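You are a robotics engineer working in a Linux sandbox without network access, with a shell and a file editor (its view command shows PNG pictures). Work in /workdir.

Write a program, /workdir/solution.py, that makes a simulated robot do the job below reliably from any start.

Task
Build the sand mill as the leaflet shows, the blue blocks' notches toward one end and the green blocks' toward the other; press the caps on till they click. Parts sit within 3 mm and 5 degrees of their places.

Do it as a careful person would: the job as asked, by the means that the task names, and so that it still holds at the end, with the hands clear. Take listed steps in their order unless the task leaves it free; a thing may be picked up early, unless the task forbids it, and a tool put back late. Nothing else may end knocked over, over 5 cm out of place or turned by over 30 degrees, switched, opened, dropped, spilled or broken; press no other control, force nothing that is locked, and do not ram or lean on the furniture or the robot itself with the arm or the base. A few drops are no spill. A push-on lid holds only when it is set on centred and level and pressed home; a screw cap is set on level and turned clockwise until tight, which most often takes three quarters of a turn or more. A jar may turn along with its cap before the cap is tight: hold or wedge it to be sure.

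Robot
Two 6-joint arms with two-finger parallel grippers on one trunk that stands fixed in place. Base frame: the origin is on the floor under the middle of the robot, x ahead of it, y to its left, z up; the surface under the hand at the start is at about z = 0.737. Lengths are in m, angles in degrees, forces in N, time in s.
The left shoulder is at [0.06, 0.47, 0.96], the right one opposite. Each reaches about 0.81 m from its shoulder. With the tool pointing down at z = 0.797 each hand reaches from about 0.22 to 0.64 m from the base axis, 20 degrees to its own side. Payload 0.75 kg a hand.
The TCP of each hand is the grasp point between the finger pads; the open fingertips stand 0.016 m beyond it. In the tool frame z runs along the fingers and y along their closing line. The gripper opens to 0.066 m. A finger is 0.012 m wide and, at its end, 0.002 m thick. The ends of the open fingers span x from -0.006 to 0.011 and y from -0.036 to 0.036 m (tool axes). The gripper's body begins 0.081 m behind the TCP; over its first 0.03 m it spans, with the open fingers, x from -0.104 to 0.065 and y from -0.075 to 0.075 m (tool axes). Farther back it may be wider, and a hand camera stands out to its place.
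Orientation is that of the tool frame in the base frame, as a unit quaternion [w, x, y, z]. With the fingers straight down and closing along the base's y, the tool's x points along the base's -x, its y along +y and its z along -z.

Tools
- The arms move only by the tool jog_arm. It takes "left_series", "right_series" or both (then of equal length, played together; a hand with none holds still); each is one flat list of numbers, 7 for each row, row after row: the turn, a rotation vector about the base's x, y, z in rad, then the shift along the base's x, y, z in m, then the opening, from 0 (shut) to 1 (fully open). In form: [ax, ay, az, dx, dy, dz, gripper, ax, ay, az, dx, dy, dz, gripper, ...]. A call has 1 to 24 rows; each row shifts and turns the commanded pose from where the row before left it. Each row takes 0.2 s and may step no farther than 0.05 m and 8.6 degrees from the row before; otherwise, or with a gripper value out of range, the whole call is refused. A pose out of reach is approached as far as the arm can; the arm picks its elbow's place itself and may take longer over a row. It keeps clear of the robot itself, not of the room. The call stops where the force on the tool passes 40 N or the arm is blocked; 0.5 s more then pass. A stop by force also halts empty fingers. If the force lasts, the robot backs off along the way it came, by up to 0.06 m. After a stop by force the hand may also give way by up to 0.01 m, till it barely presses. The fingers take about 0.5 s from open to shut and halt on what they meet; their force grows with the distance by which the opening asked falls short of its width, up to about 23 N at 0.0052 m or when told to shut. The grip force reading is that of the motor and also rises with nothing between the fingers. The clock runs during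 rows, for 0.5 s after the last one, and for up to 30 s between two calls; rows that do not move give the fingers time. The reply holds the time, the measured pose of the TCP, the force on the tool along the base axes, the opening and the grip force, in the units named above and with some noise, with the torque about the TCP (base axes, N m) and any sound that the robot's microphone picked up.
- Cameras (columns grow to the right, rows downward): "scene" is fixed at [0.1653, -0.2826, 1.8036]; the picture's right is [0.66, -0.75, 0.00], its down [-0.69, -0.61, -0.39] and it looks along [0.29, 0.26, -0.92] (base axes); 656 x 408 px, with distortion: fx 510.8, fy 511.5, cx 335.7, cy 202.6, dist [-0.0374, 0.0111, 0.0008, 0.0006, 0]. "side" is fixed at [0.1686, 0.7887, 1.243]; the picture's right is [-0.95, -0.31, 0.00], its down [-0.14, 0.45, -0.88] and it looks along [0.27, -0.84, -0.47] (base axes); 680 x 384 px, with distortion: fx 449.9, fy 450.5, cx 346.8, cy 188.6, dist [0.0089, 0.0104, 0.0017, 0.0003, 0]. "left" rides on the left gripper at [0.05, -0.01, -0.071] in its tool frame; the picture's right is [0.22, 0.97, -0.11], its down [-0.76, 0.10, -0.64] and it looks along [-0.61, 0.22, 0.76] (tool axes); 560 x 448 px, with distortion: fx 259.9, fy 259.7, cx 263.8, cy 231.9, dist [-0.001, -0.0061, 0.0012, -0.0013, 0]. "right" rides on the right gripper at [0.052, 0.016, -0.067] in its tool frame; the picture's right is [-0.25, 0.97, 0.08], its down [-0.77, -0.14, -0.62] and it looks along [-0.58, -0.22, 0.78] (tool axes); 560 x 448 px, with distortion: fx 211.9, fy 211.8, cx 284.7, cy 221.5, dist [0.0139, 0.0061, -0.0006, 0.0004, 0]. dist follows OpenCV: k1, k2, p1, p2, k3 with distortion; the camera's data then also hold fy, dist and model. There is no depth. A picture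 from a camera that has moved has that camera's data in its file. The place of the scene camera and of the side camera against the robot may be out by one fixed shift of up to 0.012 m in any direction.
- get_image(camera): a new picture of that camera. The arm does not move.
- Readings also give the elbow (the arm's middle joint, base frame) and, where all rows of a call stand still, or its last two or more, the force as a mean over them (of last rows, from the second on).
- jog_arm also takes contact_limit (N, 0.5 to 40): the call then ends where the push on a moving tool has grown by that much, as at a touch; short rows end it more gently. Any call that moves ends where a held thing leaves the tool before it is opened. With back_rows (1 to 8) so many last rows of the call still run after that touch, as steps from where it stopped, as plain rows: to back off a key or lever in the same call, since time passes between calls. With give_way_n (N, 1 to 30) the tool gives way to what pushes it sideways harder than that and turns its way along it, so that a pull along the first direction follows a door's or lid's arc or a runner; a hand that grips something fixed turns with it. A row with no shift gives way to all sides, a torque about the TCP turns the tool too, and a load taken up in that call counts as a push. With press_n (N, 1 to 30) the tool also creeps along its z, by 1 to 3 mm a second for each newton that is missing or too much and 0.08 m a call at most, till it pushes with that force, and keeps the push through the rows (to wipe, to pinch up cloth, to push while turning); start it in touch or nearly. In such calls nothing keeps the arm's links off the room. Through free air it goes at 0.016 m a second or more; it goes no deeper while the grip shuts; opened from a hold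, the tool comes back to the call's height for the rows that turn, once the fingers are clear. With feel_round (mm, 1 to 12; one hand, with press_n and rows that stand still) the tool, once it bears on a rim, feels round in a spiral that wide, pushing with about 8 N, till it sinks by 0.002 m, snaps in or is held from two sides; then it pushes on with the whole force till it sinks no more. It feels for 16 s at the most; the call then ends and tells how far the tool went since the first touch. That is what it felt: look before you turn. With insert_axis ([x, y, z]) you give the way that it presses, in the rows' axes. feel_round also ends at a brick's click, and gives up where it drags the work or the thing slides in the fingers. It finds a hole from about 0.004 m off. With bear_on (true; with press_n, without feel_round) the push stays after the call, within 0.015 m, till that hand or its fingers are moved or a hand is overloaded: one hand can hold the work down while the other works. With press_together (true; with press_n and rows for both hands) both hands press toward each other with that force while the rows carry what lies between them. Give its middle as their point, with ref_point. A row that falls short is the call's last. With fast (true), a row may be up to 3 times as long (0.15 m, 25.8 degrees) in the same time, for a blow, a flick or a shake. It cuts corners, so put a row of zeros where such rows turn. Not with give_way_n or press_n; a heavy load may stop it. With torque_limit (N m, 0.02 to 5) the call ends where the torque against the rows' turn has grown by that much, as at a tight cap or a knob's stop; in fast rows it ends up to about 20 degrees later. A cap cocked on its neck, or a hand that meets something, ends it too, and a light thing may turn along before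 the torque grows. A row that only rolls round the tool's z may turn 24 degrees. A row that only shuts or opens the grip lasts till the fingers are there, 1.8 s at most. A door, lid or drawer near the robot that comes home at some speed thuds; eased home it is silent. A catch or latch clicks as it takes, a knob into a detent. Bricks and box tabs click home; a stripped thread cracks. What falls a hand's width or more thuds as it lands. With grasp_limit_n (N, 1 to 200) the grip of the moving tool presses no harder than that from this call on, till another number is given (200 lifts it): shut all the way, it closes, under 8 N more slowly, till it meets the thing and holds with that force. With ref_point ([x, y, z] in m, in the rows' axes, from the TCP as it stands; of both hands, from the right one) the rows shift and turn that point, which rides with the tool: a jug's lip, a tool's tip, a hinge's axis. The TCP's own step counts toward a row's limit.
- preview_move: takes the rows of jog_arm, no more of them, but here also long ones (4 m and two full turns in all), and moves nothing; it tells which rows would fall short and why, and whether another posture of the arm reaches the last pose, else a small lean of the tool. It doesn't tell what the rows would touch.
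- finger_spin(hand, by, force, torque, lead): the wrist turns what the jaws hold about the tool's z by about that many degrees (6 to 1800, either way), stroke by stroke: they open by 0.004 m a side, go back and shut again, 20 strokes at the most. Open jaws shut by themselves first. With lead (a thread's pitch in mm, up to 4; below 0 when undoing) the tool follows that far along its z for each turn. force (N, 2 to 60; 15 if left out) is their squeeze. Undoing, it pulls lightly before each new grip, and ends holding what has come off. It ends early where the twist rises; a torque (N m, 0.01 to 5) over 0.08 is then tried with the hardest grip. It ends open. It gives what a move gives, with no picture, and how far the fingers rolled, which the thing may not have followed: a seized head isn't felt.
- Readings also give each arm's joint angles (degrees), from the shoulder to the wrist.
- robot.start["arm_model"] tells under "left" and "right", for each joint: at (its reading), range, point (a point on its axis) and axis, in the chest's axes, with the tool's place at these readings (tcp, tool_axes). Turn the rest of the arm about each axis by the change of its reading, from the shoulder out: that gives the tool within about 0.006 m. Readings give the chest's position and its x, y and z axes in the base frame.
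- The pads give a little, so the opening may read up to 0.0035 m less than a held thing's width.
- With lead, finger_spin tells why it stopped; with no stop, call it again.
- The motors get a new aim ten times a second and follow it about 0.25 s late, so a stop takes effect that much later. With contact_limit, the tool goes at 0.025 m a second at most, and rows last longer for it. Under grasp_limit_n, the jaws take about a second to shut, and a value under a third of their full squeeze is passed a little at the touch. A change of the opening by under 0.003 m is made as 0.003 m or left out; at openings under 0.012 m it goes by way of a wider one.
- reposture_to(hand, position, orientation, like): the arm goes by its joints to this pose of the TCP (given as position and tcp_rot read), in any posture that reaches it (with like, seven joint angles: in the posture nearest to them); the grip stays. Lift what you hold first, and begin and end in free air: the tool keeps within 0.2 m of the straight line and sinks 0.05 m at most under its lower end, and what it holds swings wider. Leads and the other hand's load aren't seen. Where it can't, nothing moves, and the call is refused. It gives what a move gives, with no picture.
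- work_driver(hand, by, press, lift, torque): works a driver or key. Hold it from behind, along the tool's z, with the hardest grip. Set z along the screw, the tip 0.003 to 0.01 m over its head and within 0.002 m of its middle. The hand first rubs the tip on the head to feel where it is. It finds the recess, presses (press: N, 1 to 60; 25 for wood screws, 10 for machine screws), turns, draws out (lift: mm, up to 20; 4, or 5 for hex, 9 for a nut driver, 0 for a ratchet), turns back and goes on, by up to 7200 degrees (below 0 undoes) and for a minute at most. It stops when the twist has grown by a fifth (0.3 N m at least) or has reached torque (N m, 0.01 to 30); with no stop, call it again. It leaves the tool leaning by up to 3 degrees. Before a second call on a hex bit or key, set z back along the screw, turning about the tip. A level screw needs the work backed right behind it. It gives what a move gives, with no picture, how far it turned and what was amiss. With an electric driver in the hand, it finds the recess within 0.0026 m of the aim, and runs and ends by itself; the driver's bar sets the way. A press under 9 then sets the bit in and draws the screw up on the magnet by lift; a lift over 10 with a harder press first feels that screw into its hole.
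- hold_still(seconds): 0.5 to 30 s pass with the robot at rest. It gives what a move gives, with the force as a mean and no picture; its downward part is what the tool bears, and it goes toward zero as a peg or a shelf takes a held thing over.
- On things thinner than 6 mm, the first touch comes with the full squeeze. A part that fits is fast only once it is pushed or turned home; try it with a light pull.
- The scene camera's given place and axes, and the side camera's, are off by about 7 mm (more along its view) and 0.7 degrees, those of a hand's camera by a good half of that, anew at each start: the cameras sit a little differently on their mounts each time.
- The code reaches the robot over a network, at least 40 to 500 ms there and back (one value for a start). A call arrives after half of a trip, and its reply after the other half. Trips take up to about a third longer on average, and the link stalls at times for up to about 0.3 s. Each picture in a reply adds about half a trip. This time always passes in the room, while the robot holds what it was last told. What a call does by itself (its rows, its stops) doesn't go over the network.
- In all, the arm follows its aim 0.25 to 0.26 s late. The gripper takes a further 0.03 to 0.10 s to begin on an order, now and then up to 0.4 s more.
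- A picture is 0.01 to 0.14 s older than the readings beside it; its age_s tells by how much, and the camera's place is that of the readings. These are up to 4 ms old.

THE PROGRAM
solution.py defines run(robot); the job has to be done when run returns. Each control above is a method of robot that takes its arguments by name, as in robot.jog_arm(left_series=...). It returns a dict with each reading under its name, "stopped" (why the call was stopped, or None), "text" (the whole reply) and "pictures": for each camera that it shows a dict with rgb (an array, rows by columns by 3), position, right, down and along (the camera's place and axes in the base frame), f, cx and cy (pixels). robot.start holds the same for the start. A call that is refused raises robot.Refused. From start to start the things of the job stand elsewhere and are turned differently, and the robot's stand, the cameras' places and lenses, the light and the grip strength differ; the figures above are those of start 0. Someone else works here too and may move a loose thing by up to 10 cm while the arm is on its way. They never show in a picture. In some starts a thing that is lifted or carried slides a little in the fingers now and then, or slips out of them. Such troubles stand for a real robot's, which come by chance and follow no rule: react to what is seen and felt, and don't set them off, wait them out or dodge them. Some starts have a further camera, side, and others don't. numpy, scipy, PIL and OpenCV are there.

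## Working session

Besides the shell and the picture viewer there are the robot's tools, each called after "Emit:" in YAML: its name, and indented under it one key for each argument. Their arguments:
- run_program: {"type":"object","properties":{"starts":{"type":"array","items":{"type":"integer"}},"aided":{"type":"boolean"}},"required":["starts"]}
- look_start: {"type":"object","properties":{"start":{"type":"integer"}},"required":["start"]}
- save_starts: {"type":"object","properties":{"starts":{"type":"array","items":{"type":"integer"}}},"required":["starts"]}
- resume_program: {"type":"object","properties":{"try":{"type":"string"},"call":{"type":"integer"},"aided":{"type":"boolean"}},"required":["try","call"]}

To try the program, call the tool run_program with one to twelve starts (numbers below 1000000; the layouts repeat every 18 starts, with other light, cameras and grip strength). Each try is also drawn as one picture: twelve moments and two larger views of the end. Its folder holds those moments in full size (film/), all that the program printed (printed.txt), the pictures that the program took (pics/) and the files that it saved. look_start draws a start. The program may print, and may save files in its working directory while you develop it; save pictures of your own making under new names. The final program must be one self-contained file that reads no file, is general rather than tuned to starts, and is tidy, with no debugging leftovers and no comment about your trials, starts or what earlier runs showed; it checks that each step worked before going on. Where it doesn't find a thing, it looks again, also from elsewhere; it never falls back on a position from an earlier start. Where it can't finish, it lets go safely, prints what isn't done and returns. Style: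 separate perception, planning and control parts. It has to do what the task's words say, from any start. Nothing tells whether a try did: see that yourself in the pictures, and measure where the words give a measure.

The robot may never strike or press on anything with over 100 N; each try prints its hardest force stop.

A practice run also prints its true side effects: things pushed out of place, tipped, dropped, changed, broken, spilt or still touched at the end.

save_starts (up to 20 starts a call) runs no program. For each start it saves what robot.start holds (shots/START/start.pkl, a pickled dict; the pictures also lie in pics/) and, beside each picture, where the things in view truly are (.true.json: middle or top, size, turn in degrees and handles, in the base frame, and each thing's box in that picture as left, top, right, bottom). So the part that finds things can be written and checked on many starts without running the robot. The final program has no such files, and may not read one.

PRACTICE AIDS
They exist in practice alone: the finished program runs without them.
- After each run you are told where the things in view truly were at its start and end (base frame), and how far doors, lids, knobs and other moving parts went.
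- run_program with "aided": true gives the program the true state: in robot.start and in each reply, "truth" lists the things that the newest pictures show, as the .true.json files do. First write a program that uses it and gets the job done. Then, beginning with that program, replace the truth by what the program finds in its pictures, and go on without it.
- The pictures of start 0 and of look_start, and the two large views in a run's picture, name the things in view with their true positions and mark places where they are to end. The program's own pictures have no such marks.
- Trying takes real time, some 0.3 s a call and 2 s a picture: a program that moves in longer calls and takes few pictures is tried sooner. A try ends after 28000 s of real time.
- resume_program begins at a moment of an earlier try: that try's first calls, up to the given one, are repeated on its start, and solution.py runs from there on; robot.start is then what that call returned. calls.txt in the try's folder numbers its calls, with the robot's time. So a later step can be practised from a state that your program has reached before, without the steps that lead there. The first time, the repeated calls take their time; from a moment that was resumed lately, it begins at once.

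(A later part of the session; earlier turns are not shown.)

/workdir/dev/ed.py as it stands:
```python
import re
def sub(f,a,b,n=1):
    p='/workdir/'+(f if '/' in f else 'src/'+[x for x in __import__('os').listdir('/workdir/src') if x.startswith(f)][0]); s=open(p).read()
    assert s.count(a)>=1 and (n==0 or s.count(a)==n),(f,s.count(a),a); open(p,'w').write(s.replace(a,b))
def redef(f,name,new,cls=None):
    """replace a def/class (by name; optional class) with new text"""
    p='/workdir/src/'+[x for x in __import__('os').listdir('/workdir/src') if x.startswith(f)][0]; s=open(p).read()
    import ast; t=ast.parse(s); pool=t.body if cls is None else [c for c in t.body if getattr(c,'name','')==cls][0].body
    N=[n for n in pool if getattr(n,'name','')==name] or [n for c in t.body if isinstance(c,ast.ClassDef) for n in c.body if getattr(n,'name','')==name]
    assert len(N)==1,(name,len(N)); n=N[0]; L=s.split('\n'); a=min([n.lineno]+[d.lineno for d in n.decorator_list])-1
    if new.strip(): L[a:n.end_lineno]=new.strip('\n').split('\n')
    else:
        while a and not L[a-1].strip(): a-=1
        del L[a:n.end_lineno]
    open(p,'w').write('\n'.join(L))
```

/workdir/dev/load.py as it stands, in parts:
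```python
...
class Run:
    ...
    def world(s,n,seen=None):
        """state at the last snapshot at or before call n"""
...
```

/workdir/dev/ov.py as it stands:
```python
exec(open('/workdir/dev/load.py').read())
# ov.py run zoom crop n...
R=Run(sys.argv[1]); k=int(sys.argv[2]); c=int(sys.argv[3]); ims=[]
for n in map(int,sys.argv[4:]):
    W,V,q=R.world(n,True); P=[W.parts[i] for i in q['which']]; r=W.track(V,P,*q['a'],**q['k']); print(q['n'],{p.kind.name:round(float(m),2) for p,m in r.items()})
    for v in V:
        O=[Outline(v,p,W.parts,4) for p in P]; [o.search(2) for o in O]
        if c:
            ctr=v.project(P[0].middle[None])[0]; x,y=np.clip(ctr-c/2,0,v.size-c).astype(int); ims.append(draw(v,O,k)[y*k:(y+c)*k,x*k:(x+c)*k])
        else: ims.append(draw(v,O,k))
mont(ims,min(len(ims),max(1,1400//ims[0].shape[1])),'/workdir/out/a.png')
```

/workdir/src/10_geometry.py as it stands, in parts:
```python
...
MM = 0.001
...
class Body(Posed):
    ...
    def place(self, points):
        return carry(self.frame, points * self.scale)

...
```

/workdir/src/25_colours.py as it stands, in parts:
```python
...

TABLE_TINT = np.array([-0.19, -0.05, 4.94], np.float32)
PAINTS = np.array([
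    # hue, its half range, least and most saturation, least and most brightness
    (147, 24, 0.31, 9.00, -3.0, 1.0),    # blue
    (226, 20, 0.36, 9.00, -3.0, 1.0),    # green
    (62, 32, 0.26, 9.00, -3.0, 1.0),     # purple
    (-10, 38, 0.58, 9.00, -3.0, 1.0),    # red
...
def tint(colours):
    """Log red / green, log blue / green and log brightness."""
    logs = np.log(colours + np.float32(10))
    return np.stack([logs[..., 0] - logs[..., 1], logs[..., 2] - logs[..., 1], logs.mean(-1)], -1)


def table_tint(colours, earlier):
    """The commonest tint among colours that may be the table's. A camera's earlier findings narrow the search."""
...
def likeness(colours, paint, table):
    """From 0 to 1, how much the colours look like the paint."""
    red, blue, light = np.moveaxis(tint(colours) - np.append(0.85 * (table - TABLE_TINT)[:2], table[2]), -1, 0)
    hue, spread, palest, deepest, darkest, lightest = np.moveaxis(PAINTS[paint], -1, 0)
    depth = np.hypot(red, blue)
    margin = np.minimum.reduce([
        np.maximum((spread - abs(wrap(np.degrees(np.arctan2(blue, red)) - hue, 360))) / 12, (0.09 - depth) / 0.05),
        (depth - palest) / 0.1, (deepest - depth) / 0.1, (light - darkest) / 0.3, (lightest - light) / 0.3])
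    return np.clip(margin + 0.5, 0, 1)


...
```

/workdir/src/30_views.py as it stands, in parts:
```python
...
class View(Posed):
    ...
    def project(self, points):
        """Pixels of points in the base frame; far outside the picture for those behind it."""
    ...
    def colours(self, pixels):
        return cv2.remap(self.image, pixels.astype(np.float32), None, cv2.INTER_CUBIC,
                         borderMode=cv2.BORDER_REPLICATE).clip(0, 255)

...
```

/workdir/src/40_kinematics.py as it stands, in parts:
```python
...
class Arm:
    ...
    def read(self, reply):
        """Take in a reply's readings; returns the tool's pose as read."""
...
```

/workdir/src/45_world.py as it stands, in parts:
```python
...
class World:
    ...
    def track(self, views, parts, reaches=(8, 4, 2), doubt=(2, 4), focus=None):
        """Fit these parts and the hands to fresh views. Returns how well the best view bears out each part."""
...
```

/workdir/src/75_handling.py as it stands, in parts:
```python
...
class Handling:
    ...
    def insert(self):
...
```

View /workdir/runs/017_start4/film.png

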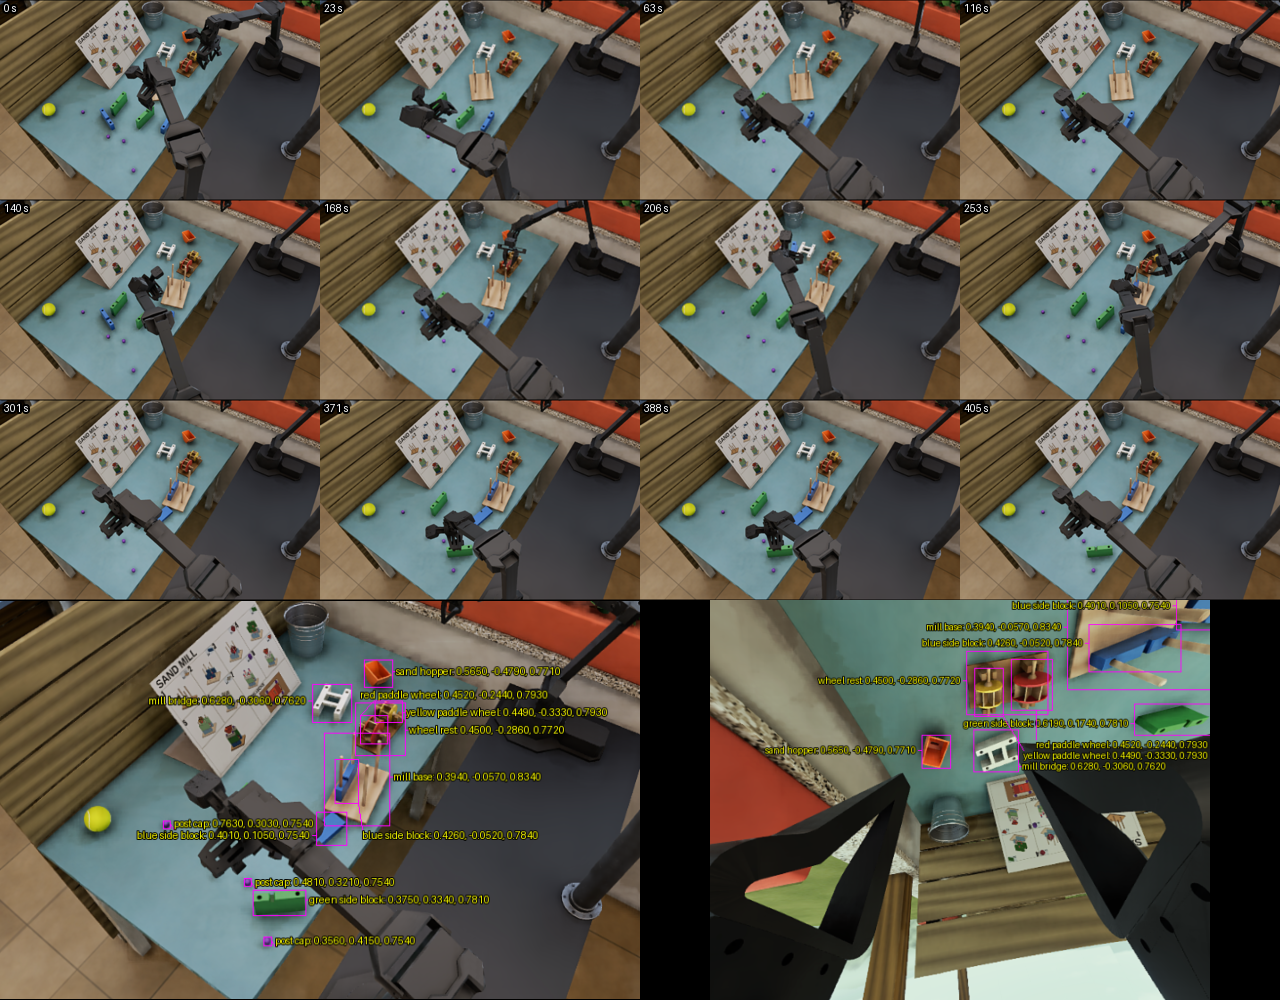

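```bash
cd /workdir && export OMP_NUM_THREADS=1 OPENBLAS_NUM_THREADS=1 && cat dev/boot.py dev/tw.py dev/t_col.py dev/t_plan.py dev/common.py dev/par.sh dev/build.py; cat > /tmp/t1.py <<'EOF'
exec(open('/workdir/dev/load.py').read())
R=Run('17_4'); W,V,q=R.world(197,True)
P=[W.parts[i] for i in q['which']]; r=W.track(V,P,*q['a'],**q['k']); v=V[0]; p=P[0]
for x in (-58,-35,-20,0,30,58):
    px=v.project(p.place(np.array([[x,0,52]])*MM)); c=v.colours(px[None])[0,0]
    red,blue,light=tint(c)-np.append(0.85*(v.table_tint-TABLE_TINT)[:2],v.table_tint[2])
    print(x,px,c,np.degrees(np.arctan2(blue,red)),np.hypot(red,blue),light)
EOF
python3 /tmp/t1.py
```

```text
for f in ['old/src1/10_geometry.py','dev/pshapes.py','old/src1/25_colours.py','old/src1/30_views.py','dev/common.py']: exec(compile(open('/workdir/'+f).read(),f,'exec'))
np.set_printoptions(precision=2,suppress=True,linewidth=170)
if os.path.exists('/workdir/out/P.json'): P0.update(json.load(open('/workdir/out/P.json')))
SHP={n:shape(n,P0) for n in NAMES.values()}
U=np.array([1/DEG]*3+[1000]*3)
def toolof(o,h):
    q=o[h+'_tcp_rot']; return pose(Rotation.from_quat(q[1:]+q[:1]).as_matrix(),o[h+'_position'])
def tablecol(v):
    t=tint(v.image).reshape(-1,3); m=(t[:,0]<-0.03)&(t[:,0]>-0.4)&(abs(t[:,1]+0.05)<0.25)&(t[:,2]>4.3)
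    return np.median(v.image.reshape(-1,3)[m],0).astype(np.float32)
def dpoints(pts,s0,s1):
    def near(S):
        e=np.vstack([s.edges for s in S]); d=e[:,1]-e[:,0]
        t=(np.einsum('nej,ej->ne',pts[:,None]-e[:,0],d)/np.sum(d*d,1)).clip(0,1); c=e[:,0]+t[...,None]*d
        return c,norm(c-pts[:,None]),np.concatenate([[i]*len(s.edges) for i,s in enumerate(S)]),unit(d)
    c,ds,own,u=near(s0); k=ds.argmin(1); c1,d1,own1,u1=near(s1)
    d1=d1+(own1!=own[k][:,None])+(abs(u[k]@u1.T)<0.98)
    return c1[np.arange(len(pts)),d1.argmin(1)]-pts
def shapefit(items,keys,P,reaches=(4,3,2,2,1.5,1.5),sig=3.0):
    # items: (view, body, bodies, maker, beliefs)
    for reach in reaches:
        H=np.eye(len(keys))/sig**2; g=np.zeros(len(keys)); cache={}; outs=[]
        for v,b,bodies,mk,bel in items:
            if mk not in cache: cache[mk]=(mk(P),[mk({**P,k:P[k]+(0.001 if abs(P[k])<0.6 and k!='fy' else 0.02)}) for k in keys])
            b.solids=cache[mk][0]
            o=fit([(v,b)],bodies,bel,(reach,))[0]; outs.append(o)
            if len(o.points)<5: continue
            sl={bel[0].thing:slice(0,6)}; A,r=edge_rows(o,sl,7,reach*0.4); A=A[:,:6]
            w=np.sqrt(o.quality)/(1+(o.misses()/(reach*0.4))**2)/EDGE_NOISE; G=o.gradients()@b.frame[:3,:3]*b.scale
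            S=np.stack([np.sum(G*dpoints(o.points,b.solids,s1),1)*w/(0.001 if abs(P[k])<0.6 and k!='fy' else 0.02) for k,s1 in zip(keys,cache[mk][1])],1)
            A2,r2=bel[0].rows(sl,6); A=np.vstack([A,A2]); r=np.r_[r,r2]; S=np.vstack([S,np.zeros((6,len(keys)))])
            S=S-A@np.linalg.lstsq(A,S,rcond=None)[0]; H+=S.T@S; g+=S.T@r
        d=np.linalg.solve(H,g)
        for k,x in zip(keys,d): P[k]+=float(np.clip(x*1.3,-2,2))
    print({k:(round(P[k],3),round(float(s),2)) for k,s in zip(keys,np.sqrt(np.diag(np.linalg.inv(H))))},np.concatenate([o.confirmed() for o in outs]).mean().round(2))
    return outs
exec(open('/workdir/dev/load.py').read())
def true_world(s):
    st=pickle.load(open(f'/workdir/shots/{s}/start.pkl','rb')); W=World(st); T=truth(s)
    W.size.values[0]=true_scale(T); W.level.values[0]=true_table(T)
    for t in T:
        if t['name'] in KN:
            k=KN[t['name']]; W.parts.append(Part(k,W.standing(k,0,(t['yaw']+180*(k is GREEN_BLOCK))*DEG,t['centre']),W.size))
    V=[]
    for s2 in (s%18,s%18+18,s%18+36):
        st2=pickle.load(open(f'/workdir/shots/{s2}/start.pkl','rb')); V+=[View(st2['pictures'][c]) for c in ('scene','side') if c in st2['pictures']]
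    W.table=TableMap(W.level.values[0]); W.table.update(V,W.parts)
    for a in W.arms: a.angles=a.park
    return W
exec(open('/workdir/dev/load.py').read())
# per paint: distribution of relative tints of truly visible surfaces in tracked views
import collections
D=collections.defaultdict(list)
for r in sys.argv[1:]:
  R=Run(r)
  for q in [q for q in R.snaps if 'views' in q][::3]:
    W,V,q=R.world(q['n'],True); P=[W.parts[i] for i in q['which']]; W.track(V,P,*q['a'],**q['k'])
    for v in V:
        px=np.mgrid[2:v.size[1]:3,2:v.size[0]:3]; sh=px.shape[1:]; px=px.reshape(2,-1).T[:,::-1]
        pa=trace(W.parts+v.robot,v.frame[:3,3],v.rays(px))[2].reshape(sh); ok=v.shows(px).reshape(sh)
        for p in range(9):
            m=ndimage.binary_erosion((pa==p)&ok).ravel()
            if m.sum():
                c=v.image[px[m,1],px[m,0]][::max(1,m.sum()//100)]; t=tint(c)-np.append(0.85*(v.table_tint-TABLE_TINT)[:2],v.table_tint[2])
                D[p].append(np.c_[t,likeness(c,p,v.table_tint)])
for p in sorted(D):
    a=np.vstack(D[p]); hue=wrap(np.degrees(np.arctan2(a[:,1],a[:,0]))-PAINTS[p,0],360)+PAINTS[p,0]; sat=np.hypot(a[:,0],a[:,1]); Q=[2,10,50,90,98]
    print('BLUE GREEN PURPLE RED YELLOW ORANGE WHITE WOOD BROWN'.split()[p],len(a),'like %.2f'%a[:,3].mean(),'hue',np.percentile(hue,Q).round(),'sat',np.percentile(sat,Q),'light',np.percentile(a[:,2],Q))
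exec(open('/workdir/dev/tw.py').read())
s=int(sys.argv[1]); W=true_world(s); t0=time.time(); out=[]
def desc(t): T=t.goal@t.grasp.tool(W.scale); return '%s%s%s(%.1f p%d)'%('' if t.seat else '*',t.part.kind.name[:3],t.arm.name[0].upper(),t.cost,np.arccos(-T[2,2])/DEG)+('lean%d'%(t.grasp.lean/DEG) if t.grasp.lean else '')
def do(t,drag=False):
    a=t.arm; o=t.grasp.opening(W.scale); a.opening=o; G=t.grasp.tool(W.scale); f=''
    if plan_path(W,a,t.way_in[0]) is None: f+='!in'
    if not drag:
        t.part.frame=t.part.frame@t.symmetry; a.angles=a.solve(shifted(t.part.frame@t.grasp.tool(W.scale,True),t.lift*UP)); a.load=t.part; a.hold=inverse(G); a.opening=t.grasp.width
        if plan_path(W,a,a.solve(shifted(t.goal@G,t.rise*UP))) is None: f+='!carry'
    a.load=None; t.part.frame=t.goal; t.part.seat=t.seat; way,_=way_out(a,t.goal@G,o,surroundings(W)); a.angles=way[-1]; a.opening=o
    if plan_path(W,a,a.park) is None: f+='!out'
    a.angles=a.park; out.append(desc(t)+f)
def full(H):
    for i in np.ndindex(H.least.shape):
        while np.isfinite(H.least[i]) and not H.checked(*i): pass
    return H.least[0]
def why(seat):
    print('WHY',s,seat.kind.name,*out)
    for p in W.of_kind(seat.kind):
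        if p.seat: continue
        A=where_it_lies(W,p); B=Holds(W,p,[W.seat_frame(seat)],seat.rise*W.scale,False); ra=np.isfinite(A.least[0]).sum(1); rb=np.isfinite(B.least[0]).sum(1); a=full(A); b=full(B)
        print('  at',p.frame[:3,3],'start reach',ra,'ok',np.isfinite(a).sum(1),a.min(1),'end reach',rb,'ok',np.isfinite(b).sum(1),b.min(1),'both',(a+b).min(1),'checks',len(A.ways),len(B.ways),'clearings',len(clearings(W,p,[W.work_space()])[0]))
for k in range(8):
    site,inway=plan_site(W)
    if site is W.base.frame: break
    if inway:
        t=plan_clearing(W,inway[0],[W.work_space(f) for f in slide(W.base.frame,site,4)])
        if t is None: out.append('!clear'); break
        do(t)
    else:
        t=plan_drag(W,site)
        if t is None: out.append('!drag'); break
        do(t,True)
out.append('site %s %d cost %.1f t%d |'%(W.base.frame[:2,3],heading(W.base.frame)/DEG,building_costs(W,W.base.frame[None])[0],time.time()-t0))
for seat in LEAFLET:
    for k in range(3):
        t=plan_fitting(W,seat)
        if (t is None or k==1 and not t.seat) and os.environ.get('WHY'): why(seat)
        if t is None: out.append('!FAIL '+seat.kind.name); p=[p for p in W.of_kind(seat.kind) if not p.seat][0]; p.frame=W.seat_frame(seat); p.seat=seat; break
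        do(t)
        if t.seat: break
print(s,' '.join(out),'t%d'%(time.time()-t0))
import sys,os,json,pickle,glob,time
sys.path.insert(0,'/workdir/dev')
from mont import mont
NAMES={'blue side block':'blue','green side block':'green','mill base':'base','post cap':'cap','mill bridge':'bridge','sand hopper':'hopper','red paddle wheel':'red','yellow paddle wheel':'yellow','wheel rest':'rest'}
def truth(s):
    th={}
    for f in glob.glob(f'/workdir/shots/{s%18}/pics/000_*.true.json')+glob.glob(f'/workdir/shots/{s%18+18}/pics/000_*.true.json'):
        for t in json.load(open(f))['things']:
            if not any(k[0]==t['name'] and np.linalg.norm(np.array(k[1])-t['centre'])<0.005 for k in th): th[(t['name'],tuple(t['centre']))]=t
    return [th[k] for k in sorted(th)]
def true_scale(T):
    t=[t for t in T if t['name']=='mill base'][0]; return sum(t['size'])/(0.2+0.13+0.1915)
def true_table(T):
    return np.mean([t['centre'][2]-t['size'][2]/2 for t in T if NAMES.get(t['name']) in('blue','green','base','cap','bridge','hopper','rest')])
def true_frame(t,z0):
    n=NAMES[t['name']]; c=list(t['centre'])
    if n not in('red','yellow'): c[2]=z0
    return pose(turn(2,t['yaw']*DEG),c)
def draw(view,outs,k=2,crop=None):
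    im=cv2.resize(view.image[:,:,::-1].astype(np.uint8),None,fx=k,fy=k,interpolation=cv2.INTER_CUBIC)
    for o in outs:
        if o.view is not view or not len(o.points): continue
        px=view.project(o.places()); m=o.misses()
        for p,mm,q in zip(px,m,o.quality):
            c=(0,255,0) if abs(mm)<0.5 and q>0.1 else (0,255,255) if abs(mm)<1 and q>0.1 else (0,0,255)
            if abs(p).max()<2000: cv2.circle(im,tuple(int(round(x)) for x in ((p+0.5)*k-0.5)*16),12,c,-1,cv2.LINE_AA,4)
    if crop:
        px=np.vstack([view.project(o.places()) for o in outs if o.view is view]+[np.zeros((0,2))])
        c=(px.min(0)+px.max(0))/2 if len(px) else view.size/2
        x,y=np.clip(c-np.array(crop)/2,0,view.size-crop).astype(int); im=im[y*k:(y+crop[1])*k,x*k:(x+crop[0])*k]
    return im
#!/bin/bash
# par.sh script args... : runs script on each arg, two at a time
export OMP_NUM_THREADS=1 OPENBLAS_NUM_THREADS=1; S=$1; shift; rm -f /tmp/par_*; i=100
for a in "$@"; do i=$((i+1)); echo "python3 $S $a > /tmp/par_$i 2>&1"; done | xargs -P 2 -I{} bash -c "{}"; cat /tmp/par_*
import sys,glob,time,os
# build.py [final] [extra files...]
a=sys.argv[1:]; s=''.join(open(f).read() for f in sorted(glob.glob('/workdir/src/*.py')))
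if a[:1]!=['final']:
    tag=time.strftime('%d%H%M%S'); s+=''.join(open('/workdir/dev/'+f+'.py').read() for f in a+['hooks'])+f'BUILD="{tag}"\n'
    os.makedirs('/workdir/old/builds',exist_ok=True); open(f'/workdir/old/builds/{tag}.py','w').write(s)
open('/workdir/solution.py','w').write(s); compile(s,'solution.py','exec'); print(len(s.splitlines()),'lines')
-58 [[251.08 283.58]] [19.16 34.22 63.39] 128.96407 0.62258726 -0.9802909
-35 [[255.15 278.72]] [110.07 134.55 161.16] 137.63707 0.21732032 0.16861916
-20 [[258.34 274.9 ]] [108.54 132.91 160.26] 136.6921 0.22254595 0.15878391
0 [[263.51 268.73]] [ 97.68 125.14 154.37] 139.39055 0.26633966 0.09636307
30 [[274.13 256.04]] [ 90.82 109.84 136.92] 129.20064 0.23391646 -0.003022194
58 [[289.44 237.75]] [ 78.    89.01 110.03] 118.6611 0.19372977 -0.17939806
```

```bash
cd /workdir && export OMP_NUM_THREADS=1 OPENBLAS_NUM_THREADS=1 && cat dev/t_reg.py; ls runs | tr '\n' ' '; cat > /tmp/e.py <<'EOF'
import sys; sys.path.insert(0,'dev')
from ed import *
p='/workdir/src/25_colours.py'; s=open(p).read()
a=s.index('    # hue, its half'); b=s.index('], np.float32)\n\n\ndef tint')
s=s[:a]+'''    # hue, its half range, least saturation, the same in glare, most saturation, least and most brightness
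    (144, 26, 0.31, 0.19, 9.00, -3.0, 1.0),    # blue
    (226, 20, 0.36, 0.28, 9.00, -3.0, 1.0),    # green
    (62, 32, 0.26, 0.26, 9.00, -3.0, 1.0),     # purple
    (-10, 38, 0.58, 0.58, 9.00, -3.0, 1.0),    # red
    (-78, 17, 0.42, 0.42, 9.00, -3.0, 1.0),    # yellow
    (-35, 35, 0.48, 0.48, 9.00, -3.0, 1.0),    # orange
    (-20, 100, -1.0, -1.0, 0.23, -0.7, 2.0),   # white
    (-60, 26, 0.17, 0.17, 0.75, -1.2, 1.0),    # wood
    (-47, 24, 0.30, 0.30, 1.05, -2.2, 0.3),    # brown
    (0, 360, -1.0, -1.0, 0.30, -9.0, -0.55),   # black
    (0, 360, -1.0, -1.0, 9.00, -9.0, -0.2),    # hole
    (195, 26, 0.10, 0.10, 0.30, -1.0, 0.5),    # table
    (0, 360, -1.0, -1.0, 9.00, -9.0, 9.0),     # other
'''+s[b:]
s=s.replace('''    hue, spread, palest, deepest, darkest, lightest = np.moveaxis(PAINTS[paint], -1, 0)
''','''    hue, spread, palest, glaring, deepest, darkest, lightest = np.moveaxis(PAINTS[paint], -1, 0)
    palest = palest + (glaring - palest) * np.clip((light + 0.4) / 0.4, 0, 1)
''')
open(p,'w').write(s)
EOF
python3 /tmp/e.py; python3 dev/ov.py 17_4 2 0 197; grep -n "SETBACK\|left the\|heard\|slid" runs/01[4-7]*/log.txt | grep -v snap | cut -c1-200 | head -50
```

```text
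exec(open('/workdir/dev/svy.py').read())
d=rundir(sys.argv[1]); s=int(d.split('start')[-1]); reg0=World.register
def rest(W,V):
    t0=time.time(); c0=W.candidates; M=[]
    def c(*a,**k): r=c0(*a,**k); M.append('%2d'%(r[0][1][0].match()*100) if r else '--'); return r
    W.candidates=c; ok=reg0(W,V); del W.candidates; print(s,*M,ok,end=' ')
    if not ok: print(); sys.exit()
    W.calibrate(V)
    for k in KINDS: W.discover(k,V)
    W.calibrate(V); T=truth(s); E=[]
    for t in T:
        if t['name'] in KN:
            P=W.of_kind(KN[t['name']]); p=min(P,key=lambda p:norm(p.middle-t['centre'])) if P else None
            if p is None or norm(p.middle-t['centre'])>0.03: print('MISSING',t['name'],t['centre']); continue
            E.append(np.r_[t['centre'][:2],(p.middle-t['centre'])[:2]*1000,0 if p.kind is CAP else wrap(heading(p.frame)/DEG-t['yaw'],180)])
            if p.kind in BLOCKS: print('%s%.1f'%('' if abs(wrap(heading(p.frame)/DEG-t['yaw']-180*(p.kind is GREEN_BLOCK),360))<90 else 'FLIP',notch_evidence(p,V,W.parts)),end=' ')
    E=np.array(E); A=np.vstack([np.c_[np.ones(len(E)),0*E[:,0],-E[:,1],E[:,0]],np.c_[0*E[:,0],np.ones(len(E)),E[:,0],E[:,1]]]); b=np.r_[E[:,2],E[:,3]]; x=np.linalg.lstsq(A,b,rcond=None)[0]
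    print('scale %.3f res %.1f yaw %.1f t%d'%(W.scale/true_scale(T),abs(A@x-b).max(),np.ptp(E[E[:,4]!=0,4]),time.time()-t0)); sys.exit()
if int(d.split('/')[-1][:3])<13: rest(*survey_views(d))
World.register=rest
Crew(Replay(d)).survey()
002_start0 004_start0 005_start2 006_start16 008_start0 008_start18 009_start0 011_start1 011_start10 011_start13 011_start14 011_start5 011_start9 012_start20 012_start21 012_start22 012_start24 012_start27 012_start29 012_start32 012_start35 013_start15 013_start16 013_start3 013_start8 014_start15 014_start3 014_start8 015_start0 015_start15 015_start3 016_start15 016_start3 017_start15 017_start3 017_start4 017_start8 197 {'blue block': 0.79}
runs/014_start15/log.txt:220: 315 486 !!SETBACK the cap isn't where it was
runs/014_start3/log.txt:49: 108 234 !!SETBACK the blue block isn't where it was
runs/014_start8/log.txt:15:  56 144 ## ['stopped in row 6 (left hand): the held thing left the tool; the commanded pose is now the measured one']
runs/014_start8/log.txt:16:  56 144 !!SETBACK the left arm stopped short: stopped in row 6 (left hand): the held thing left the tool; the commanded pose is now the measured one
runs/014_start8/log.txt:40:<run_path>.Setback: the left arm stopped short: stopped in row 6 (left hand): the held thing left the tool; the commanded pose is now the measured one
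runs/016_start15/log.txt:335: 479 671 !!SETBACK the cap isn't where it was
runs/016_start3/log.txt:15:  56 155 ## ['stopped in row 6 (left hand): the held thing left the tool; the commanded pose is now the measured one']
runs/016_start3/log.txt:16:  56 155 !!SETBACK the left arm stopped short: stopped in row 6 (left hand): the held thing left the tool; the commanded pose is now the measured one
runs/016_start3/log.txt:37:<run_path>.Setback: the left arm stopped short: stopped in row 6 (left hand): the held thing left the tool; the commanded pose is now the measured one
runs/017_start15/log.txt:184: 274 416 !!SETBACK the bridge isn't where it was
runs/017_start3/log.txt:273: 375 770 !!SETBACK the cap isn't where it was
runs/017_start4/log.txt:124: 198 293 ## ['stopped in row 6 (left hand): the held thing left the tool; the commanded pose is now the measured one']
runs/017_start4/log.txt:125: 198 293 !!SETBACK left arm: the part slipped out of the fingers
runs/017_start4/log.txt:148: 236 370 !!SETBACK no way to fit the blue block
runs/017_start4/log.txt:149: 238 370 !!SETBACK no way to fit the blue block
runs/017_start4/log.txt:150: 240 370 !!SETBACK no way to fit the blue block
runs/017_start4/log.txt:151: 242 370 !!SETBACK no way to fit the blue block
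runs/017_start4/log.txt:152: 244 370 !!SETBACK no way to fit the blue block
runs/017_start4/log.txt:153: 246 370 !!SETBACK no way to fit the blue block
runs/017_start4/log.txt:154: 248 370 !!SETBACK no way to fit the blue block
runs/017_start4/log.txt:155: 250 370 !!SETBACK no way to fit the blue block
runs/017_start4/log.txt:156: 252 370 !!SETBACK no way to fit the blue block
runs/017_start8/log.txt:259: 384 684 !!SETBACK a move was refused: row 5 steps farther than a row can; nothing moved
```

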